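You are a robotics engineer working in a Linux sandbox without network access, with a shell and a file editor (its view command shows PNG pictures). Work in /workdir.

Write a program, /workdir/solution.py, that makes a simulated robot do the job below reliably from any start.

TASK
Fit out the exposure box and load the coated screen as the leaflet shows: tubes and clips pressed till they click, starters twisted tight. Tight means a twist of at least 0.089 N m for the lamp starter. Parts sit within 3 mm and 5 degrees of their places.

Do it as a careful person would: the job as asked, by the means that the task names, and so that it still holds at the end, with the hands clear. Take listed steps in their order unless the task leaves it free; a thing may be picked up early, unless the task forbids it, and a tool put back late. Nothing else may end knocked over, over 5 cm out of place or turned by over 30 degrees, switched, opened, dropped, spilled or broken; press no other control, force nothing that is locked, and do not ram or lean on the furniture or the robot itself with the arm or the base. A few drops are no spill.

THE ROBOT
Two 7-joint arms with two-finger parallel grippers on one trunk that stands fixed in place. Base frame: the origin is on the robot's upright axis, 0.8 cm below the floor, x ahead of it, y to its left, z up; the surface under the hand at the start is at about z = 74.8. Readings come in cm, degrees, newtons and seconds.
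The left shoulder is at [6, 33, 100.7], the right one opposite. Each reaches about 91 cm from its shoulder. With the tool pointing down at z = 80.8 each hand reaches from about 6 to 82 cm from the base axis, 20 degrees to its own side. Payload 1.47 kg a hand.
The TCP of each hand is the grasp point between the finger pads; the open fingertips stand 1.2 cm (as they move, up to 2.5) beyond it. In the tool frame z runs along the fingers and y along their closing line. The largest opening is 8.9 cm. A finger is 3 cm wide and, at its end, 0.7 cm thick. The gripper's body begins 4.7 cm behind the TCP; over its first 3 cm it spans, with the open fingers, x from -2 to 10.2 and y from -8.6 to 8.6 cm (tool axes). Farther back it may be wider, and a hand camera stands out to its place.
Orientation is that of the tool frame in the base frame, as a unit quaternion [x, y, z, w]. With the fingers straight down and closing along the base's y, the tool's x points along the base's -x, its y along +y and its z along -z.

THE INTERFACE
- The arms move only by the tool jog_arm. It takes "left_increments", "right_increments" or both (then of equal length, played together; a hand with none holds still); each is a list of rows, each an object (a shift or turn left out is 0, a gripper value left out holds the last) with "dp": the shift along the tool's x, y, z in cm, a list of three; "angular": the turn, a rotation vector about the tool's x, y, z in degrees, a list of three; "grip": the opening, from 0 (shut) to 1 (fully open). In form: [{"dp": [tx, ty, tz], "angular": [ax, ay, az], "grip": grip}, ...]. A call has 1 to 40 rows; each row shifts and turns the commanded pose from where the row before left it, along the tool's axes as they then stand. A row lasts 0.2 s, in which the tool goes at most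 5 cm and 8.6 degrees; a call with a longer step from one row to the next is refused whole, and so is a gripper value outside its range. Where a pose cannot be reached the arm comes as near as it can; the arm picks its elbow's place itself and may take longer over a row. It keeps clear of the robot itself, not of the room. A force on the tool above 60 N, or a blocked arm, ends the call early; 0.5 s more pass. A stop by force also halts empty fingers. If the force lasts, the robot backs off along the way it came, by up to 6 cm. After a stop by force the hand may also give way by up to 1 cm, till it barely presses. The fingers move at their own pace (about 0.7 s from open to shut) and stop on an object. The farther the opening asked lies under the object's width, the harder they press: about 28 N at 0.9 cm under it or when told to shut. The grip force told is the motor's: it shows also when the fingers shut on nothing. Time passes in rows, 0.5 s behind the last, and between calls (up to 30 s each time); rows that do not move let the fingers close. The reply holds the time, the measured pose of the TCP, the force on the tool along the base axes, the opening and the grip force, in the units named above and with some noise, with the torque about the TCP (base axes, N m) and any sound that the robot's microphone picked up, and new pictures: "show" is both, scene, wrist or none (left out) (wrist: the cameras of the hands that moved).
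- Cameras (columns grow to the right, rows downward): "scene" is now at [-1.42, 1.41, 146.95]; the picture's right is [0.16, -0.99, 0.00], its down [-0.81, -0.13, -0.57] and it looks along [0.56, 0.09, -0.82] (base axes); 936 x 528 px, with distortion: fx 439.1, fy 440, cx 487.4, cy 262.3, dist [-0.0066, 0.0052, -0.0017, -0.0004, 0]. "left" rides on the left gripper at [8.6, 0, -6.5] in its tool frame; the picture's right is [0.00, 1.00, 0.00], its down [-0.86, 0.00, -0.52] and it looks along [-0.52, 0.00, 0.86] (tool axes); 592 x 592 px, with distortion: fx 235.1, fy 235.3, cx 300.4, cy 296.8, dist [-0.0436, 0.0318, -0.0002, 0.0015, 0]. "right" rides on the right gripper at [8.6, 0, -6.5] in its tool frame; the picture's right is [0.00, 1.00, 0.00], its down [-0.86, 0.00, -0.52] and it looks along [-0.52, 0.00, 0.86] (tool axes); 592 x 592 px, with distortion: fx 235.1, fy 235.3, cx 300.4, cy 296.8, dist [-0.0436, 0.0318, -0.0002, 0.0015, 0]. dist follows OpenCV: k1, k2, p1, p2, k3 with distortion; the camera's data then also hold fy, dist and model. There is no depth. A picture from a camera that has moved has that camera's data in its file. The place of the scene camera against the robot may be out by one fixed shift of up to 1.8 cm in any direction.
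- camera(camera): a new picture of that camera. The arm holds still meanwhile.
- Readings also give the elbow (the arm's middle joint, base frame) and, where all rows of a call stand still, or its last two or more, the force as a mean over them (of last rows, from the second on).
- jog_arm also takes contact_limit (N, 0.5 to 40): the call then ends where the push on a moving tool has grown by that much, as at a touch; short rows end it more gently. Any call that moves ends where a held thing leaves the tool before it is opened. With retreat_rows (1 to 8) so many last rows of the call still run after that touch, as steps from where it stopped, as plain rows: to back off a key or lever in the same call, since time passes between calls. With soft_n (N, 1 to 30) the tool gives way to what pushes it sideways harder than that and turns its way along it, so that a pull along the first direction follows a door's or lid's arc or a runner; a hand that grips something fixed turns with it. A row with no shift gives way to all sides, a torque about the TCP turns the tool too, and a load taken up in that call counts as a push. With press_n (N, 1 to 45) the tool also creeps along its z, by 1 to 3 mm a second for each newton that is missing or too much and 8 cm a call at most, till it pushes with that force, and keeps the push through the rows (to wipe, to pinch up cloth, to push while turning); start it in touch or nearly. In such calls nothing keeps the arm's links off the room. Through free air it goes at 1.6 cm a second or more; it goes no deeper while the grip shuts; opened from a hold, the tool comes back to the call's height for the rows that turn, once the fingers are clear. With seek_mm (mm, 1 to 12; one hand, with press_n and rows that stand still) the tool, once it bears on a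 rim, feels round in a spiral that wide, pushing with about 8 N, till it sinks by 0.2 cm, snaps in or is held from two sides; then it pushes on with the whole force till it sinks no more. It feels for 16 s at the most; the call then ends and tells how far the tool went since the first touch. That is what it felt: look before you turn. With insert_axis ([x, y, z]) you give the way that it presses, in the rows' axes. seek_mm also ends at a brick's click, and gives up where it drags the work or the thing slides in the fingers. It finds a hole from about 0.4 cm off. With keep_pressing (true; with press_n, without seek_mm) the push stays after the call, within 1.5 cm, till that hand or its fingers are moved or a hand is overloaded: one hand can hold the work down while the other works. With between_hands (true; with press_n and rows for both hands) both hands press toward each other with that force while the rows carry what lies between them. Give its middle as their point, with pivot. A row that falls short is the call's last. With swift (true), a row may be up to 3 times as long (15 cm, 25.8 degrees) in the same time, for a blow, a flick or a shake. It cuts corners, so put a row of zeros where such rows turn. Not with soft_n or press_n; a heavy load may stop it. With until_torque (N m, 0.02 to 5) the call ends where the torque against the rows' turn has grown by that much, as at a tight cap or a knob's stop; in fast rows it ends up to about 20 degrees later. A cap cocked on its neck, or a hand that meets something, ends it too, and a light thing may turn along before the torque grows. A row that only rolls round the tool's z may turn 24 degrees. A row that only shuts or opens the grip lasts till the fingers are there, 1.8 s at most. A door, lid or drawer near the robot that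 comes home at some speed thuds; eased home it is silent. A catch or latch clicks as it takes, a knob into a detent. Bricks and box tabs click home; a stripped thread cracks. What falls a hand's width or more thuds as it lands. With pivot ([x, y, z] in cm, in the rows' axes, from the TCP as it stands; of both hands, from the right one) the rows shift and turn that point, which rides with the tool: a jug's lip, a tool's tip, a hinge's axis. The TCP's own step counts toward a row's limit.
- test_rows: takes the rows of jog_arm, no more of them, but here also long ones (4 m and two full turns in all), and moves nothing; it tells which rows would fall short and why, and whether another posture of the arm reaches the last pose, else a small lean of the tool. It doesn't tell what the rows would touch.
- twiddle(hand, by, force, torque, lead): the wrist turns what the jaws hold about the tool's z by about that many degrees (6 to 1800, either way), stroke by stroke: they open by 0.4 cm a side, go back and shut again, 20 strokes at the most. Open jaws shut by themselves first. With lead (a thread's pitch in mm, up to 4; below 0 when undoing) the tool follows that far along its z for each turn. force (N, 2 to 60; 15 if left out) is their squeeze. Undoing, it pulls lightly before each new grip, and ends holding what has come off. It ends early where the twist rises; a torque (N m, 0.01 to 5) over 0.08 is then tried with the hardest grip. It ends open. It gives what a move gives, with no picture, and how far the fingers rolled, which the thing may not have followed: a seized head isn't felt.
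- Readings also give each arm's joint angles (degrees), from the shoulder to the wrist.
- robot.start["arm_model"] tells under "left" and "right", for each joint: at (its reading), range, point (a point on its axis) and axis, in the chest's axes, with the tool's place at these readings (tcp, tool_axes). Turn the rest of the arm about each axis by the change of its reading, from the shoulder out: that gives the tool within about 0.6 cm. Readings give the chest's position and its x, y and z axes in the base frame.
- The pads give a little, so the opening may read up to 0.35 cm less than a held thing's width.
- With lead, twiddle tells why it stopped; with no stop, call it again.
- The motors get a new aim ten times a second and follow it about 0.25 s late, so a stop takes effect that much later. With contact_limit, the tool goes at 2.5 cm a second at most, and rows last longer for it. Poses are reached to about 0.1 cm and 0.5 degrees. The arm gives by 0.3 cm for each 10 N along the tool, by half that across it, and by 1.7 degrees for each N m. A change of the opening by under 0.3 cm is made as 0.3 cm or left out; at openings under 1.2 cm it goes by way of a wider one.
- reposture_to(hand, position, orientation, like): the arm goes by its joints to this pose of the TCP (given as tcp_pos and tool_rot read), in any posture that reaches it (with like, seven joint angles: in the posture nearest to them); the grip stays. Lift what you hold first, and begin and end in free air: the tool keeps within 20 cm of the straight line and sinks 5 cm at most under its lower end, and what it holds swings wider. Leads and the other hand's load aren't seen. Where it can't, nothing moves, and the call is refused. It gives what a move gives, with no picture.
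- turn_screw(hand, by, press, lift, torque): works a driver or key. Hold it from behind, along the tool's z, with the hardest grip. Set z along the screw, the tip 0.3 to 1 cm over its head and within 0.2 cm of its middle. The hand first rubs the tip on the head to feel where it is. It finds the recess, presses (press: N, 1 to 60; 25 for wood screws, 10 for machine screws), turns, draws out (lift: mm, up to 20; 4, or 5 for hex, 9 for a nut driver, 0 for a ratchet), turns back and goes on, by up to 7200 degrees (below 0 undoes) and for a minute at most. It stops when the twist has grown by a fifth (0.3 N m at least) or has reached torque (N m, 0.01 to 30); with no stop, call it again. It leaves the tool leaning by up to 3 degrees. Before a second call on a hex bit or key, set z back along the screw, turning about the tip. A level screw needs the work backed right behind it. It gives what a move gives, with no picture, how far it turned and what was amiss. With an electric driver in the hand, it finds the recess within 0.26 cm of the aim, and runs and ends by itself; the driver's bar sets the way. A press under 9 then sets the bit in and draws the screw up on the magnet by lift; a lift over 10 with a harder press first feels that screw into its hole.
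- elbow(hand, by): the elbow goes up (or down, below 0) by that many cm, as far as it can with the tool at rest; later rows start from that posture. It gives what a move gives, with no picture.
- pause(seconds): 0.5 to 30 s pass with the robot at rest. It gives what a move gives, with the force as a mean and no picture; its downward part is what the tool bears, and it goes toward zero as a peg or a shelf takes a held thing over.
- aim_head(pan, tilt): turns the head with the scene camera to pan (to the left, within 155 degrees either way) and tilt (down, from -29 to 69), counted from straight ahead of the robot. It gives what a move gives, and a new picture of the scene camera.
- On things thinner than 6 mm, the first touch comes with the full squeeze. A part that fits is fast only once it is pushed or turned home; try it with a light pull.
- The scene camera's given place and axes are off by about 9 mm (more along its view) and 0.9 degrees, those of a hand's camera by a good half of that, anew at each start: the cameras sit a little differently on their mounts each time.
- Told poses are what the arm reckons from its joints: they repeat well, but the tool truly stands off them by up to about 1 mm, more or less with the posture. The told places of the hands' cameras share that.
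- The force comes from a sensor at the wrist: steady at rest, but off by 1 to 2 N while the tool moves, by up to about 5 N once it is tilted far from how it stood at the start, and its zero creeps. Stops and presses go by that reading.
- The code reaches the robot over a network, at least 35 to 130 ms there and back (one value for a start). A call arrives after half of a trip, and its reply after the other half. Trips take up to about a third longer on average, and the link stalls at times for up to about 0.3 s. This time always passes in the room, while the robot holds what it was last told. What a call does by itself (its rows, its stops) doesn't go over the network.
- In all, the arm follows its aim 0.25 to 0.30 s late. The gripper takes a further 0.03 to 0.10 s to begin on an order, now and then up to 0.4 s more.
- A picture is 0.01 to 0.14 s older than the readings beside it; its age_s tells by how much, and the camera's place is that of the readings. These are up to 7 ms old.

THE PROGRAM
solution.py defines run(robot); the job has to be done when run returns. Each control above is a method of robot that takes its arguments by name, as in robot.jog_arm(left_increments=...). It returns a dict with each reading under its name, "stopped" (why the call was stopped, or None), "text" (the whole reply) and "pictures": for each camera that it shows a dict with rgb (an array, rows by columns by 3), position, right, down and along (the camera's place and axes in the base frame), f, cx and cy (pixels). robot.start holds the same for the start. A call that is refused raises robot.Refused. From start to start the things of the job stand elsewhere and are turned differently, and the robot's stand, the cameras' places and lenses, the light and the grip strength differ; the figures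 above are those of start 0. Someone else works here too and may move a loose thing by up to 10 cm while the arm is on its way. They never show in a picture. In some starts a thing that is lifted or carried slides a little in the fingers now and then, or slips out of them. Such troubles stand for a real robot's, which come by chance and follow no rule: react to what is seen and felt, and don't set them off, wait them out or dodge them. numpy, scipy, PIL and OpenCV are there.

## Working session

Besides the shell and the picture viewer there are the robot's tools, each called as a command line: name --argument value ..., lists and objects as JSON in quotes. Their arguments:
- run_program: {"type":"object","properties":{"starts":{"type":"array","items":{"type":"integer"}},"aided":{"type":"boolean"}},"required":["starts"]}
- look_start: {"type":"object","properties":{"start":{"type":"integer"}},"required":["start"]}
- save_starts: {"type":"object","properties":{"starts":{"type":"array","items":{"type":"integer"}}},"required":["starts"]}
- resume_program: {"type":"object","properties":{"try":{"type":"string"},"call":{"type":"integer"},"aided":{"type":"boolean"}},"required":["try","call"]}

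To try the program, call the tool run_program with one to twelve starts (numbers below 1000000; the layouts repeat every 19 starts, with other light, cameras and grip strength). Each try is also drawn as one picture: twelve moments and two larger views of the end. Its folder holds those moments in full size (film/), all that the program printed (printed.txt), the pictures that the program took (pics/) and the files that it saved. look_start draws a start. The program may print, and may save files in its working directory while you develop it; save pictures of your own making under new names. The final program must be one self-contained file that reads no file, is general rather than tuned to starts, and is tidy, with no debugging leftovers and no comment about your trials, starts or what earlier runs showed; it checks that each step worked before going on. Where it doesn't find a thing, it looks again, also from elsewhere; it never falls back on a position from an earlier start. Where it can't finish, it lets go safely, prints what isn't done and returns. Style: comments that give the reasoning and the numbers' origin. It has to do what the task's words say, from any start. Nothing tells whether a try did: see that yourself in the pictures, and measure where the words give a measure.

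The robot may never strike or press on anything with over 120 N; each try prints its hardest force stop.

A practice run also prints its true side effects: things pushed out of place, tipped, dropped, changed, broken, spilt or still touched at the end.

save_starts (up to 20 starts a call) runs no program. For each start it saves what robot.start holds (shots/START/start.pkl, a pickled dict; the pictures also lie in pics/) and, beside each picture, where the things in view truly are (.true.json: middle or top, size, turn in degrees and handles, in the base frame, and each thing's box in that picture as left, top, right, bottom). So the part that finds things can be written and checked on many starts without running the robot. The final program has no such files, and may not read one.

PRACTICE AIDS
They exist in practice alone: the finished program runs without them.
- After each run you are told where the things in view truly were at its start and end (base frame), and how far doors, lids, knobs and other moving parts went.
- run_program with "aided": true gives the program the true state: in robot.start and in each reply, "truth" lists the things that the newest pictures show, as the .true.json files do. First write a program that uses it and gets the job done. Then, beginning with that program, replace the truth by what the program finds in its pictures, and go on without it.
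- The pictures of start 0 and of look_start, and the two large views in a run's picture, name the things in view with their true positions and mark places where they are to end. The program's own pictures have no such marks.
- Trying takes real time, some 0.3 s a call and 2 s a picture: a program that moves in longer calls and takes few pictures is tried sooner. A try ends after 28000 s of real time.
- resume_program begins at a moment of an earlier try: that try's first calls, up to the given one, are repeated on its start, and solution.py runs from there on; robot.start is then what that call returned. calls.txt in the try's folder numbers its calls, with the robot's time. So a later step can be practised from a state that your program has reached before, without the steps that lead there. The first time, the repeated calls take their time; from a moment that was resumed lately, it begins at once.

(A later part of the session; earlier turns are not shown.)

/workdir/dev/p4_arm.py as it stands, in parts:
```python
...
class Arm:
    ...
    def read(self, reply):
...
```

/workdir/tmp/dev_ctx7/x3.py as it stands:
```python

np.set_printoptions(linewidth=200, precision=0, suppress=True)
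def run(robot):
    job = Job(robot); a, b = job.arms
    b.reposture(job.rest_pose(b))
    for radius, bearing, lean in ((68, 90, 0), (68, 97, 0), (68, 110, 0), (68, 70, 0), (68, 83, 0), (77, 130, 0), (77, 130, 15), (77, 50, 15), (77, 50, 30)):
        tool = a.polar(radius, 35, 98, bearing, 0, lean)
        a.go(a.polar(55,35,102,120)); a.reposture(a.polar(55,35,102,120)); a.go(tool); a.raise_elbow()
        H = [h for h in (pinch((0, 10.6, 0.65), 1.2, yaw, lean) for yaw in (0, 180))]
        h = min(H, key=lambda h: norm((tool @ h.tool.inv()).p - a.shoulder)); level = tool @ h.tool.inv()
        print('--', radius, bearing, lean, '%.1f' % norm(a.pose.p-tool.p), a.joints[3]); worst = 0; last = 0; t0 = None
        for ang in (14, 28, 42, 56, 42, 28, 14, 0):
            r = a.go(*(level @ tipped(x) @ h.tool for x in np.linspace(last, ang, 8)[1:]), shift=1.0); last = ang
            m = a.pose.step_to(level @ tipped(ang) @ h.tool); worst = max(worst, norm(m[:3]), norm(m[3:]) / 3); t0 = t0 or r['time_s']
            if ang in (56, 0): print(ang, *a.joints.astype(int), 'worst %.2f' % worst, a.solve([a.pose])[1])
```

```bash
cd /workdir; cat dev/lib.py; cat dev/pic.py; ls runs/035_start56 runs/035_start56/pics | head -20; cat dev/p2_models.py
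```

```text
import os,glob,json,pickle
_d=os.path.dirname(os.path.abspath(__file__))
def source(upto=99): return ''.join(open(f).read() for f in sorted(glob.glob(_d+'/p[0-9]*_*.py')) if int(os.path.basename(f)[1])<=upto)
exec(compile(source(),'all_src','exec'))
from tools import grid
np.set_printoptions(linewidth=200,precision=2,suppress=True)
TC=Pose([8.6,0,-6.5],np.array([[0,1,0],[-0.8557,0,-0.5175],[-0.5175,0,0.8557]]).T)
def loadview(path,mount=None,width=8.88):
    d=json.load(open(path+'.json')); d['rgb']=cv2.imread(path+'.png')[...,::-1]
    v=View(d,mount); v.rgb=d['rgb']
    if 'scene' not in path:
        v.tool=v.told@TC.inv(); v.hand=[Thing(gripper(width,BLACK if width>8 else HIDES),v.tool)]
    return v
def draw(view,things,others=(),k=2,crop=None,flip=True):
    im=cv2.resize(view.rgb[...,::-1].astype(np.uint8),None,fx=k,fy=k,interpolation=cv2.INTER_CUBIC)
    for t in things:
        l,n,p=outline(t,view,[o for o in list(others)+list(things) if o is not t])
        for q in view.project(t.pose(l)): cv2.circle(im,(int(round((q[0]+0.5)*k-0.5)),int(round((q[1]+0.5)*k-0.5))),1,(0,0,255),-1)
    if crop:
        c=view.project(things[0].pose(things[0].hull.middle))*k; im=cv2.getRectSubPix(im,(crop,crop),(float(c[0]),float(c[1])))
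    return np.ascontiguousarray(im[::-1,::-1]) if flip else im
def shapefit(make,par,free,pose,views,mount=None,psig=(1,1,1,1e-3,1e-3,3),reaches=(6,4,3,2,2,2),others=(),calfit=True):
    """dev: fit shape parameters too (make(par)->solids); edge points ride with their solid's scaled coordinates"""
    from scipy.optimize import least_squares
    par=dict(par)
    for reach in reaches:
        sol=make(par); th=Thing(sol,pose); F=[]
        for v in views:
            l,n,p=outline(th,v,others)
            if not len(l): continue
            px=v.project(pose(l)); off,cl=find_edges(v,px,n,p,reach)
            D=np.array([np.abs(s.distance(l))+(0 if s.paint>PLAIN else 9)+_edgedist(s,l) for s in sol]); own=D.argmin(0)
            F.append((v,l,n,px+off[:,None]*n,cl,own))
        e0=mount.error if mount else None
        def un(x):
            q=dict(par); q.update({k:par[k]+x[12+i] for i,k in enumerate(free)})
            return q,pose.nudged(x[:6]*psig),(e0.nudged(x[6:12]*calfit) if mount else None)
        def res(x):
            q,ps,e=un(x); s2=make(q); out=[]
            for v,l,n,ed,cl,own in F:
                l2=l.copy()
                for j in np.unique(own):
                    a,b=sol[j],s2[j]; m=own==j; rel=(l[m]-a.middle); sc=np.tile(b.half/a.half,(m.sum(),1))
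                    if getattr(a,'bore',0):
                        inner=np.hypot(rel[:,0],rel[:,1])<(a.bore+a.radius)/2; sc[inner,:2]=b.bore/a.bore
                    l2[m]=b.middle+rel*sc
                out.append(((v.project(ps(l2),v.told@e if e is not None and v.mount is mount else None)-ed)*n).sum(1)*cl)
            return np.concatenate(out+[x*0.3])
        r=least_squares(res,np.zeros(12+len(free)),loss='cauchy',f_scale=0.2*reach,max_nfev=15)
        par,pose,e=un(r.x)
        if mount: mount.error=e
    print('n',len(r.fun),'med|res| %.2f'%np.median(np.abs(r.fun)),'pose',pose.p,'yaw %.2f'%pose.yaw,pose.axis, *(('cal',mount.error.p,turn_of(mount.error.R)) if mount else ()))
    print({k:round(float(par[k]),2) for k in free})
    return par,pose
def _edgedist(s,l):
    if isinstance(s,Block):
        q=np.sort(np.abs(np.abs(l-s.middle)-s.half),1); return q[:,1]
    return 0
def cal0(side):
    p,R,_=pickle.load(open(_d+'/../tmp/cal6.pkl','rb'))[0,side]; m=Mount(); m.error=Pose(p,R); return m
def ortho(v,pose,w,h,res=0.05):
    a=(np.arange(int(w/res))+0.5)*res-w/2; b=(np.arange(int(h/res))+0.5)*res-h/2
    Pn=pose(np.stack([*np.meshgrid(a,-b),np.zeros((len(b),len(a)))],-1)); m=v.project(Pn).astype(np.float32)
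    return cv2.remap(v.rgb[...,::-1].astype(np.uint8),m,None,cv2.INTER_CUBIC)
def gridded(v,pose,w,h,res):
    im=ortho(v,pose,w,h,res)
    for x in range(-int(w/2),int(w/2)+1):
        for y in range(-int(h/2),int(h/2)+1):
            cv2.circle(im,(int((x+w/2)/res),int((h/2-y)/res)),2 if x%5==0 and y%5==0 else 0,(0,0,255),-1)
    return im

def survey_views(s):
    LOG,T=pickle.load(open(_d+f'/../data/{s}/log.pkl','rb'))
    fs=sorted(g[:-4] for g in glob.glob(_d+f'/../data/{s}/*.png') if '000_' not in g)
    M={'left':Mount(),'right':Mount()}; V={'left':[],'right':[]}
    for f in fs[1:]:
        side=f.split('_')[-1]; V[side].append(loadview(f,M[side]))
    return loadview(fs[0]),V,T
KINDS={k.name:k for k in (BOX,)+ORDER}
def from_truth(t):
    k=KINDS[t['name']]; c=vec(*t['centre']); h=t['foot_top_z'][1]-t['foot_top_z'][0]
    if k is TUBE or (k is STARTER and h<3.3): return k.at(flat(c,t['yaw'])@lying())
    if k is STARTER: return k.at(flat(c))
    th=k.at(Pose()); return k.at(flat(c-th.hull.middle,t['yaw']))

class Rec:
    """fits recorded by dbg.py"""
    def __init__(s,run):
        s.dir=run if os.path.isdir(run) else _d+'/../data/'+run
        s.fits=pickle.load(open(s.dir+'/fits.pkl','rb'))
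        s.pics=sorted((g[:-4] for g in glob.glob(s.dir+'/pics/*.png') if '/000_' not in g),key=lambda g:int(os.path.basename(g).split('_')[0]))
    def thing(s,t):
        K=dict(KINDS,leaflet=LEAFLET); return K[t[0]].at(Pose(t[1],t[2])) if t[0] else None
    def view(s,v):
        i,w,p,R,hand=v; m=Mount(); m.error=Pose(p,R); view=loadview(s.pics[i-1],m,w); view.tool=Pose(*hand[0][1:])
        view.hand=[Thing(gripper(w),view.tool)]+[s.thing(t) for t in hand[1:]]; view.path=s.pics[i-1]; return view
    def get(s,f):
        return s.thing(f['thing']),[s.view(v) for v in f['views']],[t for t in map(s.thing,f['others']) if t],[s.thing(t) for t in f['riders']]
def terr(f,thing):
    T=f['truth']; c=thing.pose(thing.hull.middle); C=[t for t in T if t['name']==thing.kind.name]
    return min((c-t['centre'] for t in C),key=norm) if C else np.full(3,np.nan)
def show(view,things,others=(),k=2,reach=2,box=None):
    im=cv2.resize(view.rgb[...,::-1].astype(np.uint8),None,fx=k,fy=k,interpolation=cv2.INTER_CUBIC)
    for t in things:
        l,n,p=outline(t,view,list(others)+list(things))
        if not len(l): continue
        px=view.project(t.pose(l)); off,cl=find_edges(view,px,n,p,reach)
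        for q,nn,o,c in zip(px,n,off,cl):
            cv2.circle(im,tuple(((q+.5)*k).astype(int)),1,(0,255,0) if c>.5 and abs(o)<1 else (0,0,255),-1)
    return im if box is None else im[int(box[1]*k):int(box[3]*k),int(box[0]*k):int(box[2]*k)]
def tile(ims,cols,out='/workdir/tmp/a.png'):
    ims=list(ims)
    while len(ims)%cols: ims.append(ims[0]*0)
    cv2.imwrite(out,np.vstack([np.hstack(ims[i:i+cols]) for i in range(0,len(ims),cols)]))
def bench_at(R,n,who='recover_box'):
    f=[f for f in R.fits if f['n']==n and f['who']==who][0]; t,V,O,Ri=R.get(f); B=Bench()
    B.box=t if t.kind is BOX else [o for o in O if o.kind is BOX][0]
    B.loose=[o for o in O if o.kind not in (BOX,LEAFLET)]; B.fixtures+=[o for o in O if o.kind is LEAFLET]
    for r in Ri: B.fitted[[s for s in r.kind.seats if s not in B.fitted][0]]=r
    return f,t,V,B
"""pic.py run box k cols n1 n2 ... : pictures by p-number, with the last fit made on each drawn in"""
import sys; sys.path.insert(0,'/workdir/dev')
from lib import *
box=list(map(int,sys.argv[1].split(','))); k=float(sys.argv[2]); cols=int(sys.argv[3]); ims=[]
for a in sys.argv[4:]:
    if '_' in a: R=Rec(a); continue
    n=int(a); F=[f for f in R.fits if f['views'] and f['views'][-1][0]==n and f['who']!='review']
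    G=[f for f in F if f['who']!='follow_box'] or F
    if G:
        f=max(G,key=lambda f:f['result'][2]); t,V,O,Ri=R.get(f); im=show(V[-1],[t.at(Pose(*f['result'][:2]))],O+Ri,k,box=box)
    else: im=show(loadview(R.pics[n-1]),[],k=k,box=box)
    im=np.ascontiguousarray(im); cv2.putText(im,a,(3,14),0,0.5,(0,255,255),1); ims.append(im)
tile(ims,cols)
runs/035_start56:
calls.txt
film
film.png
fits.pkl
log.txt
pics
printed.txt
solution.py

runs/035_start56/pics:
000_left.json
000_left.png
000_right.json
000_right.png
000_scene.json
000_scene.png
004_scene.json
004_scene.png
007_left.json


# ---------------------------------------------------------------- the parts
# All sizes are in cm, as measured on the parts with the hands' cameras and fingers.

# Paints, the more telling ones last. HIDES only covers things and CLEAR is seen through.
# SHINY may look lighter or darker than what is behind it.
CLEAR, HIDES, UNKNOWN, PLAIN, WOOD, WHITE, SHINY, STEEL, BLACK, LILAC, BLUE, GREEN, YELLOW = range(-2, 11)
BOARD = 0.6  # the parts are laid out on boards this thick, or beside them on the bench
SIDES = (-1, 1)
END_FOR_END = Pose(R=turn([180, 0, 0]))
CAMERA = vec(8.6, 0, -6.5)  # a hand's camera in the tool frame


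def both(half, middle=0.0):
    return middle - half, middle + half


def frame(paint, outer, inner, z):
    """Four bars round an opening; outer and inner are half sizes."""
    return [bar for k in SIDES for bar in (Block(paint, both(outer[0]), (k * inner[1], k * outer[1]), z),
                                           Block(paint, (k * inner[0], k * outer[0]), both(inner[1]), z))]


def tip_length(width):
    """How far the fingertips stand beyond the TCP: they swing on links of 5.5 cm."""
    return float(np.sqrt(5.5 ** 2 - (width / 2 - 0.9) ** 2) - 3.0)


def gripper(width, pads=HIDES):
    """The gripper's parts in the tool frame."""
    tip = tip_length(width)
    solids = [Block(HIDES, both(2.2), both(5.2), (-16, -5.0))]
    for side in SIDES:
        for paint, half, y, z in ((pads, 1.5, (0.04, 0.78), (-3.8, -0.12)), (HIDES, 1.3, (0.7, 1.3), (-3.9, -0.8)),
                                  (HIDES, 1.55, (0.2, 1.6), (-5.0, -3.7)), (HIDES, 1.6, (0.2, 2.1), (-7.5, -3.9)),
                                  (HIDES, 0.8, (1.0, 4.15), (-9.5, -4.4))):
            solids.append(Block(paint, both(half), side * (width / 2 + vec(*y)), tip + vec(*z)))
    return solids


@functools.lru_cache(None)
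def hand_cloud(width):
    """Points all over the hand: the gripper, its camera and stalk, its motor and the wrist."""
    return Thing(gripper(width) + [
        Block(HIDES, (6.0, 10.6), both(2.3), (-9.0, -4.7)), Block(HIDES, (2.0, 10.6), both(1.0), (-17.0, -9.0)),
        Block(HIDES, (-5.5, 3.8), both(5.2), (-18.0, -8.0)), Drum(HIDES, 5.5, (-32.0, -18.0))], Pose()).cloud


@functools.lru_cache(None)
def jaw_cloud(width):
    """Points all through the gap between the pads, where nothing but the part itself may be pinched."""
    return Block(HIDES, both(1.6), both(2), tip_length(width) + vec(-2.5, -0.3)).cloud() * [1, width / 4 + 0.15, 1]


class Hold:
    """A way to hold a part: the tool's pose in the part's frame, and the width between the pads."""

    def __init__(self, tool, width, cost):
        self.tool, self.width, self.cost = tool, width, cost


def pinch(point, width, yaw=0.0, lean=0.0, cost=0.0, level=Pose()):
    """The hold whose fingers reach down to `point`, which is given in the frame `level`.

    Leaning fingers pinch nearer to their low corner, which covers more of the part."""
    R = aimed(point, yaw, (0, lean)).R
    off = -np.clip(lean / 25, -0.8, 0.8)
    tip = vec(*point) + UP * (1.5 - abs(off)) * np.sin(np.radians(abs(lean)))
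    return Hold(level @ Pose(tip - R @ vec(off, 0, tip_length(width)), R), width, cost)


class Kind:
    """A sort of thing.

    rests: its poses on a level surface. period: the turn about its z after which it looks the
    same (0 if it is round). cell: the grid it is searched on, about half its smallest plain
    feature. seats: where it belongs, in the frame of its base. lead: how far above its seat it
    first comes between its guides. sought: shapes for the search to look for instead of its outline."""

    def __init__(self, name, solids, period, cell, rests=(Pose(),), base=None, seats=(), lead=0.0, holds=(),
                 sought=()):
        self.name, self.solids, self.period, self.cell, self.rests = name, solids, period, cell, rests
        self.base, self.seats, self.lead, self.holds = base, seats, lead, holds
        self.sought = [[solid] for solid in sought] or [solids]
        self.size = self.at(Pose()).hull.half.max()  # half its length

    def at(self, pose):
        return Thing(self.solids, pose, self)

    def twins(self, pose, either_end=False):
        """The poses in which it looks just as in this one."""
        if not self.period and abs(pose.axis[2]) < 0.99:  # a round thing's x is counted from straight down
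            pose = pose @ flat(yaw=heading(-UP @ pose.R))
        ends = [pose, pose @ END_FOR_END] if either_end else [pose]
        return [end @ flat(yaw=yaw) for end in ends for yaw in range(0, 360, self.period or 15)]


# The box's frame: on the bench under its middle, x toward the end with the sockets.
LANES = (-6.2, 0.0, 6.2)
STUDS = [(j * 11.0, k * 13.1) for j in SIDES for k in SIDES]
BOX = Kind("exposure box", [
    Block(PLAIN, both(15.8), both(11.0), (0, 1.6)),
    *frame(BLUE, (17.5, 14.0), (17.0, 12.2), (0, 6.7)), *frame(BLUE, (17.0, 12.2), (15.8, 11.0), (1.6, 6.15)),
    *(Drum(WHITE, 0.33, (6.7, 7.8), stud) for stud in STUDS),
    *(Drum(BLACK, 1.44, (1.6, 2.6), (12.2, y)) for y in LANES),
    *(Block(HIDES, both(0.4, x), both(1.1, y), (1.6, top))
      for y in LANES for x, top in ((8.2, 4.2), (-14.2, 4.2), (5.0, 3.1), (-11.0, 3.1)))], 360, 1.0)

# An A3 sheet that leans back and faces the reader within 45 degrees; a thing to keep clear of.
LEAFLET = Kind("leaflet", [Block(WHITE, (0, 30.5), both(21.0), (-0.3, 0))], 90, 1.0,
               rests=[Pose([0, 0, 0.3], turn([0, -60, 0]))])

TUBE = Kind("lamp tube", [Drum(LILAC, 0.78, both(9.6)), Drum(PLAIN, 0.7, both(10.6))], 0, 0.5,
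            rests=[lying([0, 0, 1.3])], base=BOX, seats=[lying([-3.0, y, 3.1]) for y in LANES], lead=1.9,
            holds=[pinch((0, 0, low), 1.6, 0, lean, cost, lying().inv())
                   for low, cost in ((-0.9, 0), (-0.5, 1)) for lean in (0, 15, 30)])

# A starter's z points from its foot to its top. It goes into its socket held from above.
STARTER = Kind("lamp starter", [Drum(SHINY, 1.07, both(1.68)), Drum(SHINY, 0.95, both(1.8))], 0, 0.35,
               sought=[Drum(WHITE, 1.07, both(1.8))], rests=[flat([0, 0, 1.8]), lying([0, 0, 1.07])],
               base=BOX, seats=[flat([12.2, y, 3.9]) for y in LANES], lead=0.5,
               holds=[pinch((0, 0, 0.2), 2.1, 0, lean) for lean in (0, 12, 24, 33)])
# One that lies is taken across its foot half, which leaves the top half free for the other hand.
CROSSWISE = pinch((-1.5, 0, -0.8), 2.1, level=lying().inv())
# Where that hold has no room, it is first fetched out: by its sides or its ends, with the hand off to one side.
FETCHING = [pinch(flat(yaw=yaw)([k * off, 0, -0.85]), width, yaw, k * lean, off + yaw / 180, lying().inv())
            for width, yaw in ((2.1, 0), (3.6, 90)) for k in SIDES
            for off, lean in ((0.2, 0), (1.1, 0), (0.4, 15), (1.7, 15), (0.4, 30), (1.2, 30))]

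PANE = Kind("acrylic pane", [
    Block(PLAIN, both(16.8), both(12.0), (0, 0.5)), Block(BLACK, both(9.77), both(1.9), (0.5, 0.52)),
    *(Block(BLACK, both(2.45), both(0.6, k * 10.6), (0.5, 3.1)) for k in SIDES),
    *(Block(BLACK, j * vec(*x), k * vec(*y), (0.5, 0.85)) for j in SIDES for k in SIDES
      for x, y in (((15.15, 15.65), (6.0, 8.15)), ((13.5, 15.15), (7.65, 8.15))))], 180, 0.6,
    base=BOX, seats=[flat([0, 0, 6.2])], lead=0.8,
    holds=[pinch((0, 10.6, 0.65), 1.2, yaw, lean) for yaw in (0, 180) for lean in (0, 15, 30)])
HINGE = vec(0, -12.0, 1.3)  # a little above the edge far from the held tab, so that this draws back from the box's wall


def tipped(degrees, slide=0.0):
    """The pane tipped up like a lid. To save reach, its far edge may slide after the hand, in cm a degree."""
    return Pose().nudged(vec(0, slide * max(degrees - 10, 0), 0, degrees, 0, 0), HINGE)


SCREEN = Kind("coated screen", [Block(GREEN, both(12.5), both(5.0), (0, 0.1)),
                                *frame(WOOD, (15.0, 7.5), (12.5, 5.0), (0, 2.2))], 180, 0.8,
              base=PANE, seats=[flat([0, 0, 0.5])], lead=0.6,
              holds=[pinch((x, y, 0.5), 2.5, along + back, lean, cost)
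                     for x, y, along, cost in ((0, 6.25, 0, 0), (7, 6.25, 0, 1.5), (-7, 6.25, 0, 1.5),
                                               (13.75, 0, 90, 0.5), (13.75, 2.2, 90, 1), (13.75, -2.2, 90, 1))
                     for back in (0, 180) for lean in (0, 15, 30, 42)])

PAD = Kind("pressure pad", [
    Block(BLACK, both(12.25), both(4.75), (0, 2.65)), Block(WOOD, both(12.25), both(4.75), (2.65, 3.0)),
    Block(WOOD, both(2.5), both(0.8), (3.0, 5.6)),
    *(Drum(BLACK, 2.72, (3.0, 3.3), (k * 8.0, 0), bore=2.33) for k in SIDES)], 180, 0.4,
    base=SCREEN, seats=[flat([0, 0, 0.17])], lead=2.1,
    holds=[pinch((0, 0, 3.5), width, yaw, lean, cost)
           for width, yaw, cost in ((1.6, 0, 0), (5.0, 90, 1)) for lean in (0, 15, 28, 40, 52)])

CLIP = Kind("pane clip", [Drum(YELLOW, 1.57, (0.04, 0.3)), Drum(YELLOW, 0.85, (0.3, 1.86))], 0, 0.4,
            base=BOX, seats=[flat([*stud, 6.72]) for stud in STUDS], lead=1.1,
            holds=[pinch((0, 0, 0.5), 1.8, 0, lean) for lean in (0, 12, 24, 36, -12, -24)])

WEIGHT = Kind("steel weight", [Drum(STEEL, 2.2, (0, 3.7)), Drum(SHINY, 2.17, (3.7, 3.8)), Drum(STEEL, 0.6, (3.8, 5.0)),
                               Drum(SHINY, 1.2, (5.05, 6.0)), Drum(SHINY, 1.0, (6.0, 6.2))], 0, 0.45,
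              # It is about as grey as the bench; what stands out is light tops over a dark side.
              sought=[Drum(STEEL, 2.5, (0, 1.0)), Drum(WHITE, 2.2, (3.7, 3.8)), Drum(WHITE, 1.15, (6.15, 6.25))],
              rests=[Pose(), lying([-3.1, 0, 2.2])], base=PAD, seats=[flat([k * 8.0, 0, 3.0]) for k in SIDES], lead=0.35,
              # By its knob. If it has fallen over, by its body: with a lean that turns the other way as
              # it is righted, or from above, to be laid down pointing a handier way first.
              holds=[*(pinch((0, 0, 4.25), 2.4, 0, lean) for lean in (0, 12, 24, 36, -12)),
                     *(pinch((0, 0, 0.8), 4.4, 0, k * lean, 1) for k in SIDES for lean in (30, 45, 58)),
                     *(pinch((2, 0, -1.2), 4.4, yaw, lean, 2, lying().inv()) for yaw in (0, 180) for lean in (0, 25))])

ORDER = (TUBE, STARTER, PANE, CLIP, SCREEN, PAD, WEIGHT)  # the steps of the leaflet

# The two cradles and the piece of board under a tube that waits, in a level frame at the tube's middle.
RACK = [Block(CLEAR, both(9.0), both(3.0), (-1.9, -1.3)),
        *(Block(CLEAR, both(0.7, k * 7.3), both(1.4), (-1.3, 0.0)) for k in SIDES)]
# The robot's own trunk and shoulders, which a carried part must not sweep into.
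TRUNK = [Drum(CLEAR, 16.0, (0, 150)), Block(CLEAR, (-5, 14), both(42), (84, 112))]
```

```bash
cd /workdir; cat dev/x3.py; sed -n 860,893p runs/035_start56/calls.txt | cut -c1-200; python3 - <<'E'
import re,glob,numpy as np
rows=[]
for f in sorted(glob.glob('/workdir/runs/035_*/log.txt')):
    L=open(f).read().split('\n'); side=None
    for i,l in enumerate(L):
        m=re.search(r'seat_clip (\w+)',l)
        if m: side=m.group(1)
        m=re.match(r'\[(\d+) .*press P\[(.*)\] 16.00',l)
        if m:
            p=np.array(m.group(2).split(),float); j=i+1
            while '=>' not in L[j]: j+=1
            n=int(re.match(r'\[(\d+)',L[j]).group(1))-int(m.group(1))
            F=float(re.search(r'F \[(.*?)\]',L[j]).group(1).split()[2])
            F0=re.search(r'F \[(.*?)\]',L[i-1]); F0=float(F0.group(1).split()[2]) if F0 else np.nan
            k=j+1
            while '=>' not in L[k]: k+=1
            sh=int(re.match(r'\[(\d+)',L[k]).group(1))-int(re.match(r'\[(\d+)',L[j]).group(1))
            r=np.hypot(p[0]-6,p[1]-(33 if side=='left' else -33))
            rows.append((r,f[-15:-8],side,n,F0,F,sh,'True' in L[k]))
for r in sorted(rows): print('%.0f'%r[0],*r[1:])
E
```

```text
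np.set_printoptions(linewidth=200, precision=2, suppress=True)
def run(robot):
    job = Job(robot); a = job.arms[1]; p0 = a.pose
    def say(r): print(r['time_s'], p0.step_to(a.pose), a.push, a.moment, a.clicked, (r['stopped'] or '')[:50])
    say(a.jog([STILL] * 3))
    outward = unit((a.pose.p - a.shoulder) * LEVEL); total = np.zeros(6)
    for k in range(7):
        step = np.r_[a.push * LEVEL / STIFFNESS - 0.3 * (UP + 0.42 * outward), a.pose.step_to(p0)[3:] + 0.27 * np.cross(UP, outward)]
        total += step; say(a.nudge(step[:3], step[3:]))
    per = total / a.push[2]; print(total, per, outward); f0 = a.push[2]
    for force in (36, 42, 48, 54):
        step = per * (force - f0) / 6; R = a.pose.R
        row = lambda k: {"dp": (k * step[:3] @ R).tolist(), "angular": (k * step[3:] @ R).tolist()}
        say(a.jog([row(1)] * 6 + [STILL] * 3 + [row(-1)] * 6 + [STILL] * 2))
        if a.clicked: break
860 1412.3 s jog_arm
861 1413.1 s jog_arm
862 1415.1 s jog_arm
863 1415.9 s jog_arm
864 1417.5 s jog_arm
865 1418.3 s jog_arm
866 1419.2 s jog_arm
867 1420.4 s jog_arm
868 1421.7 s jog_arm
869 1422.9 s jog_arm
870 1424.1 s jog_arm
871 1425.3 s jog_arm
872 1426.5 s jog_arm
873 1427.7 s jog_arm
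874 1429.0 s jog_arm
875 1430.2 s jog_arm
876 1431.4 s jog_arm
877 1432.7 s jog_arm
878 1433.9 s jog_arm
879 1435.1 s jog_arm
880 1436.3 s jog_arm
881 1437.5 s jog_arm
882 1438.8 s jog_arm
883 1440.0 s jog_arm
884 1441.2 s jog_arm
885 1442.4 s jog_arm
886 1443.8 s jog_arm
887 1445.0 s jog_arm
888 1449.0 s jog_arm
889 1453.0 s jog_arm
890 1457.0 s jog_arm
891 1461.0 s jog_arm
892 1462.3 s jog_arm
893 1463.5 s jog_armTraceback (most recent call last):
  File "<stdin>", line 11, in <module>
IndexError: list index out of range
```

```bash
cd /workdir; cat > dev/clips.py <<'E'
import re,glob,sys,numpy as np
rows=[]
for f in sorted(glob.glob('/workdir/runs/%s_*/log.txt'%sys.argv[1])):
    L=open(f).read().split('\n'); side=None
    for i,l in enumerate(L):
      try:
        m=re.search(r'seat_clip (\w+)',l)
        if m: side=m.group(1)
        m=re.match(r'\[(\d+) .*press P\[(.*)\] 16.00',l)
        if m:
            p=np.array(m.group(2).split(),float); j=i+1
            while '=>' not in L[j]: j+=1
            n=int(re.match(r'\[(\d+)',L[j]).group(1))-int(m.group(1))
            F=float(re.search(r'F \[(.*?)\]',L[j]).group(1).split()[2])
            F0=re.search(r'F \[(.*?)\]',L[i-1]); F0=float(F0.group(1).split()[2]) if F0 else np.nan
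            k=j+1
            while '=>' not in L[k]: k+=1
            sh=int(re.match(r'\[(\d+)',L[k]).group(1))-int(re.match(r'\[(\d+)',L[j]).group(1))
            r=np.hypot(p[0]-6,p[1]-(33 if side=='left' else -33))
            rows.append((r,f[-15:-8],side,n,F0,F,sh,'True' in L[k]))
      except IndexError: pass
for r in sorted(rows): print('%.0f'%r[0],*r[1:], '%.1f'%((r[5]-r[4])/max(r[3],1)))
E
python3 dev/clips.py 035
```

```text
32 start54 left 12 3.91 16.9 3 True 1.1
32 start56 left 13 nan 16.4 4 False nan
32 start56 left 13 nan 16.1 4 False nan
32 start56 left 15 nan 16.1 4 False nan
32 start56 left 11 4.2 16.3 4 False 1.1
32 start56 left 12 4.8 16.5 4 False 1.0
32 start56 left 14 4.1 18.2 4 False 1.0
32 start56 left 15 nan 16.3 4 False nan
32 start56 left 13 nan 16.1 4 False nan
32 start56 left 11 5.1 16.1 4 False 1.0
32 start56 left 13 3.2 16.6 4 False 1.0
32 start56 left 15 3.8 18.0 4 False 0.9
32 start56 left 13 4.2 16.3 4 False 0.9
32 start56 left 15 nan 17.4 4 False nan
32 start56 left 15 nan 17.0 4 False nan
32 start56 left 15 nan 17.0 4 False nan
32 start56 left 12 4.5 16.2 4 False 1.0
32 start56 left 13 nan 16.7 4 False nan
32 start56 left 12 nan 16.2 4 False nan
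32 start56 left 13 nan 16.0 4 False nan
38 start52 left 3 3.5 6.7 0 True 1.1
43 start50 right 8 4.9 16.9 4 True 1.5
50 start46 right 0 nan 0.2 0 True nan
52 start54 left 7 nan 15.0 0 True nan
53 start53 right 6 6.0 16.4 1 True 1.7
53 start51 right 6 3.4 16.3 2 True 2.1
53 start54 left 7 nan 16.2 1 True nan
56 start56 right 6 3.3 16.5 1 True 2.2
57 start48 left 8 nan 17.2 3 True nan
57 start48 right 5 5.5 17.1 3 True 2.3
57 start54 right 3 4.1 10.9 0 True 2.3
58 start56 left 7 nan 15.3 0 True nan
58 start46 left 4 4.9 12.4 0 True 1.9
61 start50 right 6 4.8 16.7 1 True 2.0
62 start48 left 8 nan 17.4 3 True nan
62 start56 left 7 nan 16.79 1 True nan
63 start50 right 6 nan 16.2 2 True nan
64 start52 left 0 nan 0.5 0 True nan
65 start50 left 6 nan 16.31 1 True nan
65 start53 left 0 nan 0.2 0 True nan
66 start52 left 0 nan 0.3 0 True nan
66 start52 right 2 3.1 7.8 0 True 2.3
68 start46 right 4 nan 12.8 0 True nan
70 start46 right 3 4.21 11.61 0 True 2.5
71 start53 right 3 3.8 11.6 0 True 2.6
71 start51 right 4 4.9 17.0 3 True 3.0
72 start51 left 5 4.7 17.3 2 True 2.5
73 start53 right 4 3.8 15.4 0 True 2.9
73 start51 right 5 3.2 17.0 3 True 2.8
75 start48 right 4 5.7 16.5 3 True 2.7
```

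```bash
cd /workdir; for s in 53 46; do echo "#### $s"; awk '/===== acrylic/,/===== pane clip/' runs/035_start$s/log.txt | awk '/ place /,0' | cut -c1-330; awk '/===== coated/,0' runs/035_start$s/log.txt | awk '/ place |inspect/{p=1} / pick |look_again/{p=0} p' | cut -c1-330; done
```

```text
#### 53
[481 783 p52]  place opt(left c1.9 lean0 op2.8 [59.11 12.02 79.42]) P[0.  0.  6.2]
[483 791 p53]   in hand acrylic pane step [-0.    0.01 -0.  ] [ 0.9 -0.1 -0.1] share 0.54 was err [-0.07 -0.03  0.1 ] tilt 2 now err [-0.05 -0.04 -0.06] tilt 2
[483 791 p53]   fit exposure box 1 step [ 0.05 -0.04 -0.   -0.    0.   -0.  ] share 0.62 err [ 0.06 -0.02  0.02]
[485 794 p54]   in hand acrylic pane step [ 0.01  0.01 -0.01] [-0.2  0.4 -0.1] share 0.56 was err [-0.05 -0.04  0.02] tilt 1 now err [-0.03 -0.05  0.07] tilt 1
[485 794 p54]   fit exposure box 2 step [-0.01  0.02  0.   -0.   -0.   -0.04] share 0.66 err [ 0.05 -0.    0.02]
[489 798 p54]   lay_in left P[59.8  22.61 82.59]
[489 798 p54]    press P[59.8  22.61 82.59] 5.20
[498 809 p54]     => -0.13 F [-0.07  0.1   6.9 ] click False
[512 826 p54]    => True off [ 0.04  0.04 -0.15] F [-0.14  1.2   5.8 ] M [-0.43 -0.04 -0.11] -0.14:2.0/10.1 -0.14:1.6/6.5 -0.11:4.0/4.4 -0.11:3.5/3.7 -0.11:2.8/5.4 -0.13:1.8/7.4 -0.13:2.2/5.7 -0.14:6.7/7.1 -0.13:6.3/7.0 -0.16:3.8/2.9 -0.16:3.3/3.4 -0.15:2.8/3.8 -0.15:1.0/3.7 -0.15:1.2/5.8
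[515 830 p54]   check_laid left acrylic pane@[59.15 12.   79.42] P[0.  0.  6.2]
[518 833 p56]    fit exposure box 2 step [ 0.   -0.   -0.01 -0.    0.   -0.07] share 0.60 err [ 0.05 -0.1   0.01]
[518 833 p56]    fit acrylic pane 2 step [ 0.05 -0.02  0.02 -0.87 -0.29  0.35] share 0.74 err [-0.01 -0.    0.08]
[518 833 p56]  ===== pane clip
[682 1076 p75]  place opt(left c0.7 lean0 op4.1 [59.17 11.94 79.91]) P[0.  0.  0.5]
[683 1078 p75]   STOPPED jog_arm  the held thing left the tool; the commanded pose is now the measured 
[683 1078 p75]   TROUBLE the coated screen slipped out of the fingers
[683 1078 p75]  empty_hands
[706 1123 p81]  place opt(left c1.2 lean0 op4.1 [59.19 11.77 79.91]) P[0.  0.  0.5]
[708 1131 p82]   in hand coated screen step [ 0.   -0.01  0.01] [0.2 0.1 0. ] share 0.91 was err [-0.24 -0.07  0.04] tilt 1 now err [-0.24 -0.07  0.01] tilt 1
[708 1131 p82]   fit exposure box 1 step [ 0.01  0.16  0.01  0.   -0.    0.31] share 0.58 err [ 0.05 -0.05  0.03]
[710 1134 p83]   in hand coated screen step [-0.    0.02  0.01] [ 0.  -0.1  0. ] share 0.90 was err [-0.23 -0.06  0.07] tilt 1 now err [-0.23 -0.07  0.06] tilt 1
[710 1134 p83]   fit exposure box 2 step [-0.03  0.01 -0.03 -0.    0.   -0.02] share 0.50 err [ 0.02 -0.04 -0.  ]
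[714 1138 p83]   lay_in left P[59.59 18.21 82.91]
[714 1138 p83]    press P[59.59 18.21 82.91] 5.70
[721 1146 p83]     => -0.05 F [-2.11  0.61  6.  ] click False
[735 1163 p83]    => True off [-0.04 -0.01 -0.1 ] F [-3.18  1.    5.41] M [-0.15 -0.1  -0.29] -0.05:6.7/9.4 -0.06:4.8/6.9 -0.05:2.8/4.2 -0.07:1.8/7.7 -0.06:2.0/7.6 -0.07:4.8/8.8 -0.08:4.5/7.8 -0.07:5.7/7.2 -0.08:7.2/6.9 -0.08:5.4/6.3 -0.07:3.0/0.1 -0.09:2.2/2.3 -0.10:2.0/4.4 -0.10:3.3/5.4
[742 1172 p83]   check_laid left coated screen@[59.16 11.94 79.9 ] P[ 0.  -0.   0.5]
[745 1175 p85]    fit exposure box 2 step [ 0.01  0.01  0.01  0.   -0.   -0.05] share 0.68 err [ 0.03 -0.03  0.  ]
[745 1175 p85]    fit coated screen 2 step [ 0.13  0.    0.05 -0.35  0.06 -0.14] share 0.89 err [ 0.01 -0.05  0.05]
[745 1175 p85]  ===== pressure pad
[761 1201 p87]  place opt(right c2.4 lean15 op6.6 [59.31 11.95 80.07]) P[0.   0.   0.17]
[763 1206 p88]   in hand pressure pad step [-0.01  0.02 -0.01] [-0.3 -0.9 -0.2] share 0.78 was err [0.   0.11 0.07] now err [0.03 0.07 0.08]
[763 1206 p88]   fit exposure box 1 step [ 0.05  0.1   0.    0.   -0.    0.03] share 0.71 err [0.08 0.07 0.01]
[765 1209 p89]   in hand pressure pad step [-0.01  0.   -0.01] [ 0.  -0.4 -0. ] share 0.80 was err [0.   0.04 0.05] now err [0.   0.01 0.06]
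[765 1209 p89]   fit exposure box 2 step [-0.02 -0.01  0.    0.   -0.   -0.01] share 0.72 err [0.06 0.07 0.01]
[769 1214 p89]   lay_in right P[59.32 11.97 86.19]
[769 1214 p89]    press P[59.32 11.97 86.19] 2.90
[783 1230 p89]     => 0.02 F [0.5 0.  3.6] click False
[785 1233 p89]    => True off [ 0.01 -0.02  0.01] F [1.  0.  4.5] M [ 0.07 -0.25 -0.02] 0.02:0.5/3.8 0.01:1.0/4.5
[788 1236 p89]   check_laid right pressure pad@[59.34 12.05 80.08] P[ 0.   -0.    0.17]
[791 1240 p91]    fit exposure box 2 step [-0.01  0.   -0.    0.   -0.   -0.  ] share 0.79 err [0.05 0.07 0.01]
[791 1240 p91]    fit pressure pad 2 step [ 0.07  0.07  0.05  0.95 -0.31 -0.15] share 0.89 err [-0.02  0.07  0.13]
[791 1240 p91]  ===== steel weight
[806 1261 p93]  place opt(right c0.0 lean0 op4.0 [51.41 12.58 83.08]) P[8. 0. 3.]
[808 1265 p94]   in hand steel weight step [ 0. -0.  0.] [-0. -0. -0.] share 0.42 was err [-0.01  0.07  0.22] now err [-0.01  0.07  0.22]
[808 1265 p94]   fit exposure box 1 step [ 0.01 -0.04  0.02  0.   -0.   -0.07] share 0.75 err [0.06 0.03 0.03]
[810 1268 p95]   in hand steel weight step [0. 0. 0.] [ 0. -0. -0.] share 0.26 was err [0.01 0.03 0.28] now err [0.01 0.03 0.28]
[810 1268 p95]   fit exposure box 2 step [-0.01  0.01  0.03  0.   -0.    0.  ] share 0.71 err [0.06 0.04 0.05]
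[811 1271 p95]   lay_in right P[51.5  12.64 89.92]
[811 1271 p95]    press P[51.5  12.64 89.92] 6.80
[816 1276 p95]     => 0.23 F [0.41 0.7  8.  ] click False
[830 1293 p95]    => True off [-0.06  0.09  0.24] F [ 1.01 -0.81  7.2 ] M [-0.01  0.04 -0.  ] 0.23:0.9/8.7 0.21:2.6/9.1 0.22:2.1/7.3 0.23:2.1/7.5 0.24:2.2/7.7 0.22:1.5/8.3 0.24:2.8/6.7 0.24:3.6/6.7 0.24:3.0/6.7 0.25:2.0/5.4 0.21:1.1/7.0 0.24:1.7/7.4 0.23:1.2/5.3 0.24:1.3/7.2
[833 1298 p95]   check_laid right steel weight@[51.42 12.56 83.12] P[ 8. -0.  3.]
[836 1302 p97]    fit exposure box 2 step [-0.01  0.08 -0.07 -0.   -0.    0.11] share 0.75 err [ 0.05  0.12 -0.02]
[836 1302 p97]    fit pressure pad 2 step [ 0.03  0.01  0.    0.   -0.    0.01] share 0.77 err [0.12 0.08 0.05]
[836 1302 p97]    fit steel weight 2 step [-0.05 -0.    0.01  0.24 -0.38  0.  ] share 0.49 err [-0.14  0.02 -0.04]
[853 1334 p99]  place opt(left c1.0 lean12 op4.0 [67.4  11.72 83.05]) P[-8.  0.  3.]
[855 1337 p100]   in hand steel weight step [ 0.  0. -0.] [-0.  0.  0.] share 0.27 was err [-0.19  0.01 -0.3 ] tilt 1 now err [-0.19  0.01 -0.3 ] tilt 1
[855 1337 p100]   fit exposure box 1 step [-0.05 -0.11  0.02 -0.   -0.   -0.14] share 0.83 err [ 0.    0.01 -0.  ]
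[857 1340 p101]   in hand steel weight step [-0.02 -0.02 -0.19] [0.2 3.8 0. ] share 0.42 was err [-0.2  -0.02 -0.27] tilt 1 now err [-0.09 -0.03 -0.1 ] tilt 1
[857 1340 p101]   fit exposure box 2 step [ 0.    0.    0.02 -0.   -0.    0.02] share 0.79 err [0.   0.01 0.01]
[861 1346 p101]   lay_in left P[67.42 11.56 89.89]
[861 1346 p101]    press P[67.42 11.56 89.89] 6.70
[867 1353 p101]     => -0.03 F [-1.23  0.78  9.3 ] click False
[867 1353 p101]    => True off [-0.1   0.01 -0.03] F [-1.23  0.78  9.3 ] M [-0.06 -0.02 -0.  ] 
[870 1356 p101]   check_laid left steel weight@[67.36 11.6  83.08] P[-8.  0.  3.]
[873 1360 p103]    fit exposure box 2 step [ 0.02 -0.02  0.01 -0.   -0.   -0.  ] share 0.76 err [ 0.02 -0.01  0.02]
[873 1360 p103]    fit pressure pad 2 step [-0.02  0.02  0.   -0.   -0.   -0.06] share 0.74 err [-0.03 -0.03  0.09]
[873 1360 p103]    fit steel weight 2 step [ 0.08  0.05 -0.01  0.3  -0.23 -0.  ] share 0.50 err [-0.08  0.02 -0.02]
[873 1360 p103]  inspect
[879 1378 p106]   fit exposure box 3 step [ 0.02 -0.01  0.   -0.   -0.   -0.02] share 0.66 err [ 0.05 -0.02  0.02]
[879 1378 p106]   fit pane clip 3 step [-0.01 -0.04  0.02 -0.07  0.08 -0.  ] share 0.80 err [ 0.06 -0.06  0.01]
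[879 1378 p106]   fit pane clip 3 step [-0.02  0.03 -0.    0.33  0.2  -0.  ] share 0.94 err [ 0.05 -0.05 -0.01]
[879 1378 p106]   fit pane clip 3 step [ 0.01 -0.04  0.06 -0.06 -0.09 -0.  ] share 0.83 err [ 0.04 -0.11  0.05]
[879 1378 p106]   fit pane clip 3 step [-0.01  0.    0.03 -0.04 -0.06 -0.  ] share 0.86 err [ 0.02 -0.01  0.02]
[879 1378 p106]   fit coated screen 3 step [-0.03  0.02 -0.03 -0.12 -0.14  0.03] share 0.86 err [-0.   -0.02 -0.01]
[879 1378 p106]   fit pressure pad 3 step [ 0.01 -0.03 -0.08 -1.15  0.03 -0.02] share 0.66 err [ 0.01 -0.01  0.01]
[879 1378 p106]   fit steel weight 3 step [0.16 0.06 0.   0.22 0.31 0.  ] share 0.65 err [ 0.05 -0.04 -0.01]
[879 1378 p106]   fit steel weight 3 step [ 0.07 -0.04  0.05  0.37 -0.04 -0.  ] share 0.63 err [ 0.03 -0.04  0.04]
#### 46
[390 636 p50]  place opt(left c2.5 lean0 op2.8 [50.44 17.38 81.15]) P[0.  0.  6.2]
[391 642 p50]   tip left P[50.44 17.38 81.15] 10.00 0.42
[392 649 p50]    => F [ 0.49 -0.7  -7.94] M [-0.04  0.85 -0.05] w 1.20
[393 649 p51]   in hand acrylic pane step [ 0. -0.  0.] [-0.  0. -0.] share 0.82 was err [ 0.   -0.02  0.02] tilt 10 now err [-0.   -0.01  0.02] tilt 10
[393 649 p51]   fit exposure box 1 step [-0.1  -0.06 -0.04  0.    0.   -0.06] share 0.73 err [0.03 0.02 0.01]
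[395 652 p52]   in hand acrylic pane step [ 0.    0.01 -0.  ] [-0.1 -0.  -0.1] share 0.81 was err [-0.05  0.05  0.06] tilt 3 now err [-0.05  0.06  0.07] tilt 3
[395 652 p52]   fit exposure box 2 step [-0.01 -0.01 -0.02  0.    0.   -0.09] share 0.66 err [ 0.02  0.02 -0.01]
[399 656 p52]   lay_in left P[39.71 17.88 84.18]
[399 656 p52]    press P[39.71 17.88 84.18] 5.58
[404 663 p52]     => 0.09 F [-0.02  1.7   6.71] click False
[418 679 p52]    => True off [0.03 0.06 0.14] F [-2.01 -0.42  5.31] M [0.51 0.07 0.21] 0.10:2.0/8.8 0.12:3.9/5.8 0.12:3.5/5.0 0.11:3.7/3.9 0.11:3.8/4.1 0.12:4.1/8.6 0.13:3.9/7.2 0.13:5.4/8.6 0.13:3.4/5.0 0.13:3.7/3.7 0.12:0.5/2.6 0.13:1.1/3.5 0.14:2.2/7.4 0.14:2.1/5.3
[422 685 p52]   check_laid left acrylic pane@[50.32 17.32 81.09] P[0.  0.  6.2]
[425 688 p54]    fit exposure box 2 step [-0.01  0.01  0.    0.   -0.   -0.03] share 0.68 err [ 0.01  0.03 -0.01]
[425 688 p54]    fit acrylic pane 2 step [ 0.11  0.03  0.03 -0.   -0.37  0.06] share 0.81 err [ 0.02  0.05 -0.03]
[425 688 p54]  ===== pane clip
[597 949 p77]  place opt(left c1.4 lean0 op4.1 [50.29 17.33 81.64]) P[0.  0.  0.5]
[599 958 p78]   in hand coated screen step [-0.01 -0.   -0.01] [-0.3 -1.  -0. ] share 0.58 was err [-0.04  0.01  0.05] now err [-0.04  0.04  0.03]
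[599 958 p78]   fit exposure box 1 step [ 0.14 -0.03  0.02 -0.    0.   -0.19] share 0.60 err [ 0.01 -0.03  0.06]
[601 961 p79]   in hand coated screen step [-0.01 -0.   -0.01] [-0.4 -0.4 -0. ] share 0.58 was err [0.01 0.04 0.04] tilt 1 now err [0.01 0.05 0.01] tilt 1
[601 961 p79]   fit exposure box 2 step [ 0.02  0.04  0.02 -0.   -0.    0.09] share 0.60 err [0.03 0.01 0.08]
[605 965 p79]   lay_in left P[44.21 17.77 84.72]
[605 965 p79]    press P[44.21 17.77 84.72] 5.70
[613 975 p79]     => -0.06 F [-0.9   0.99  7.7 ] click False
[627 991 p79]    => True off [ 0.01 -0.03 -0.07] F [-2.28 -1.27  6.1 ] M [ 0.3  -0.14  0.09] -0.06:3.3/8.7 -0.07:4.6/7.6 -0.07:2.0/3.7 -0.07:1.0/6.7 -0.05:2.4/6.9 -0.07:5.4/6.5 -0.08:5.9/7.8 -0.08:6.3/6.5 -0.07:5.3/5.3 -0.08:3.5/3.9 -0.08:0.0/3.5 -0.08:1.5/3.8 -0.07:2.3/6.1 -0.07:2.6/6.1
[632 997 p79]   check_laid left coated screen@[50.44 17.34 81.68] P[-0.   0.   0.5]
[635 1000 p81]    fit exposure box 2 step [-0.04  0.02 -0.03  0.   -0.    0.04] share 0.57 err [-0.01  0.03  0.05]
[635 1000 p81]    fit coated screen 2 step [ 0.06 -0.01  0.01  0.13 -0.26  0.1 ] share 0.81 err [-0.05  0.04  0.06]
[635 1000 p81]  ===== pressure pad
[651 1026 p83]  place opt(right c1.4 lean15 op3.2 [50.46 17.34 81.82]) P[0.   0.   0.17]
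[653 1031 p84]   in hand pressure pad step [ 0.02  0.   -0.02] [-0.1 -0.3  0. ] share 0.79 was err [0.1  0.   0.02] now err [0.11 0.01 0.05]
[653 1031 p84]   fit exposure box 1 step [ 0.15 -0.03  0.03 -0.   -0.   -0.01] share 0.75 err [0.14 0.   0.08]
[655 1034 p85]   in hand pressure pad step [-0.01 -0.   -0.02] [ 0. -0. -0.] share 0.90 was err [0.09 0.03 0.12] now err [0.09 0.01 0.14]
[655 1034 p85]   fit exposure box 2 step [-0.01 -0.03 -0.02 -0.   -0.   -0.03] share 0.69 err [ 0.12 -0.02  0.06]
[656 1036 p85]   lay_in right P[50.59 17.26 88.11]
[656 1036 p85]    press P[50.59 17.26 88.11] 2.50
[670 1052 p85]     => 0.03 F [-0.4  1.   2.8] click False
[672 1055 p85]    => True off [-0.05  0.01  0.02] F [-0.5  -0.79  5.  ] M [-0.41 -0.03 -0.08] 0.03:1.4/4.9 0.02:0.9/5.0
[675 1058 p85]   check_laid right pressure pad@[50.59 17.29 81.83] P[0.   0.   0.17]
[678 1062 p87]    fit exposure box 2 step [ 0.    0.03  0.01 -0.   -0.   -0.  ] share 0.72 err [0.13 0.   0.07]
[678 1062 p87]    fit pressure pad 2 step [-0.06  0.06  0.01 -0.26 -0.05 -0.12] share 0.87 err [ 0.13 -0.01  0.05]
[678 1062 p87]  ===== steel weight
[693 1082 p89]  place opt(right c0.0 lean0 op4.0 [50.09  9.39 84.84]) P[8. 0. 3.]
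[695 1085 p90]   in hand steel weight step [-0.  0.  0.] [-0. -0. -0.] share 0.32 was err [-0.04 -0.14  0.01] now err [-0.04 -0.14  0.01]
[695 1085 p90]   fit exposure box 1 step [-0.06  0.03 -0.01  0.   -0.    0.06] share 0.74 err [0.07 0.04 0.06]
[697 1088 p91]   in hand steel weight step [0. 0. 0.] [ 0.  0. -0.] share 0.20 was err [ 0.02 -0.07 -0.04] now err [ 0.02 -0.07 -0.04]
[697 1088 p91]   fit exposure box 2 step [ 0.   -0.    0.   -0.   -0.   -0.01] share 0.72 err [0.07 0.04 0.06]
[701 1093 p91]   lay_in right P[50.04  9.42 91.64]
[701 1093 p91]    press P[50.04  9.42 91.64] 6.70
[707 1100 p91]     => -0.05 F [ 0.1  -0.88  7.  ] click False
[707 1100 p91]    => True off [-0.03  0.01 -0.05] F [ 0.1  -0.88  7.  ] M [ 0.05 -0.05 -0.01] 
[710 1103 p91]   check_laid right steel weight@[50.04  9.42 84.83] P[ 8. -0.  3.]
[713 1107 p93]    fit exposure box 2 step [ 0.01 -0.01 -0.02 -0.   -0.    0.  ] share 0.67 err [0.08 0.02 0.04]
[713 1107 p93]    fit pressure pad 2 step [ 0.01  0.08  0.    0.    0.   -0.01] share 0.76 err [0.1  0.08 0.01]
[713 1107 p93]    fit steel weight 2 step [ 0.06 -0.11 -0.01  0.05 -0.18  0.  ] share 0.47 err [ 0.01 -0.12 -0.  ]
[730 1140 p95]  place opt(left c1.0 lean12 op4.0 [50.93 25.47 84.81]) P[-8.  0.  3.]
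[732 1146 p96]   in hand steel weight step [-0.  0.  0.] [0. 0. 0.] share 0.26 was err [-0.07 -0.01  0.25] now err [-0.07 -0.01  0.25]
[732 1146 p96]   fit exposure box 1 step [-0.1   0.   -0.01  0.    0.    0.02] share 0.73 err [-0.02  0.02  0.03]
[734 1150 p97]   in hand steel weight step [ 0.  0. -0.] [-0.  0. -0.] share 0.19 was err [-0.09  0.07  0.25] tilt 1 now err [-0.09  0.07  0.25] tilt 1
[734 1150 p97]   fit exposure box 2 step [ 0.01 -0.01 -0.01  0.    0.    0.01] share 0.73 err [-0.01  0.02  0.03]
[738 1155 p97]   lay_in left P[50.84 25.47 91.69]
[738 1155 p97]    press P[50.84 25.47 91.69] 7.00
[744 1162 p97]     => 0.27 F [ 0.01 -1.64  9.4 ] click False
[758 1178 p97]    => True off [-0.03 -0.    0.27] F [-0.67 -1.84  8.19] M [ 0.05 -0.01  0.  ] 0.27:1.5/9.4 0.29:2.3/8.5 0.26:1.9/7.5 0.24:2.1/7.3 0.28:0.5/6.2 0.29:2.9/7.8 0.29:2.8/5.8 0.29:2.3/6.9 0.30:3.1/7.4 0.27:2.5/7.5 0.27:1.3/5.3 0.27:1.1/7.6 0.27:1.2/7.8 0.27:2.0/8.2
[761 1181 p97]   check_laid left steel weight@[50.83 25.46 84.8 ] P[-8. -0.  3.]
[764 1184 p99]    fit exposure box 2 step [ 0.01  0.02 -0.    0.   -0.   -0.04] share 0.78 err [-0.01  0.04  0.02]
[764 1184 p99]    fit pressure pad 2 step [-0.    0.01  0.   -0.   -0.    0.05] share 0.74 err [ 0.    0.01 -0.01]
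[764 1184 p99]    fit steel weight 2 step [ 0.1   0.14 -0.08 -0.21 -0.19  0.  ] share 0.60 err [-0.07  0.05 -0.08]
[764 1184 p99]  inspect
[770 1202 p102]   fit exposure box 3 step [-0.01 -0.    0.01  0.    0.   -0.01] share 0.68 err [-0.01  0.04  0.03]
[770 1202 p102]   fit pane clip 3 step [ 0.01 -0.02  0.04 -0.03  0.02 -0.  ] share 0.89 err [-0.   -0.03  0.04]
[770 1202 p102]   fit pane clip 3 step [ 0.02 -0.03  0.01  0.03  0.08 -0.  ] share 0.93 err [-0.02 -0.    0.01]
[770 1202 p102]   fit pane clip 3 step [-0.01  0.01  0.04  0.12  0.02 -0.  ] share 0.94 err [0.01 0.06 0.04]
[770 1202 p102]   fit pane clip 3 step [ 0.02 -0.   -0.01  0.07 -0.1  -0.  ] share 0.83 err [-0.01 -0.01 -0.01]
[770 1202 p102]   fit coated screen 3 step [-0.    0.02 -0.04  0.09 -0.03 -0.04] share 0.85 err [-0.05  0.06 -0.01]
[770 1202 p102]   fit pressure pad 3 step [ 0.07  0.01  0.13  0.06 -1.45 -0.04] share 0.77 err [-0.01  0.01  0.13]
[770 1202 p102]   fit steel weight 3 step [ 0.1   0.17  0.06 -0.22  0.24  0.  ] share 0.56 err [ 0.03 -0.02  0.06]
[770 1202 p102]   fit steel weight 3 step [ 0.04 -0.03  0.05  0.09  0.12 -0.  ] share 0.69 err [-0.03 -0.01  0.05]
```

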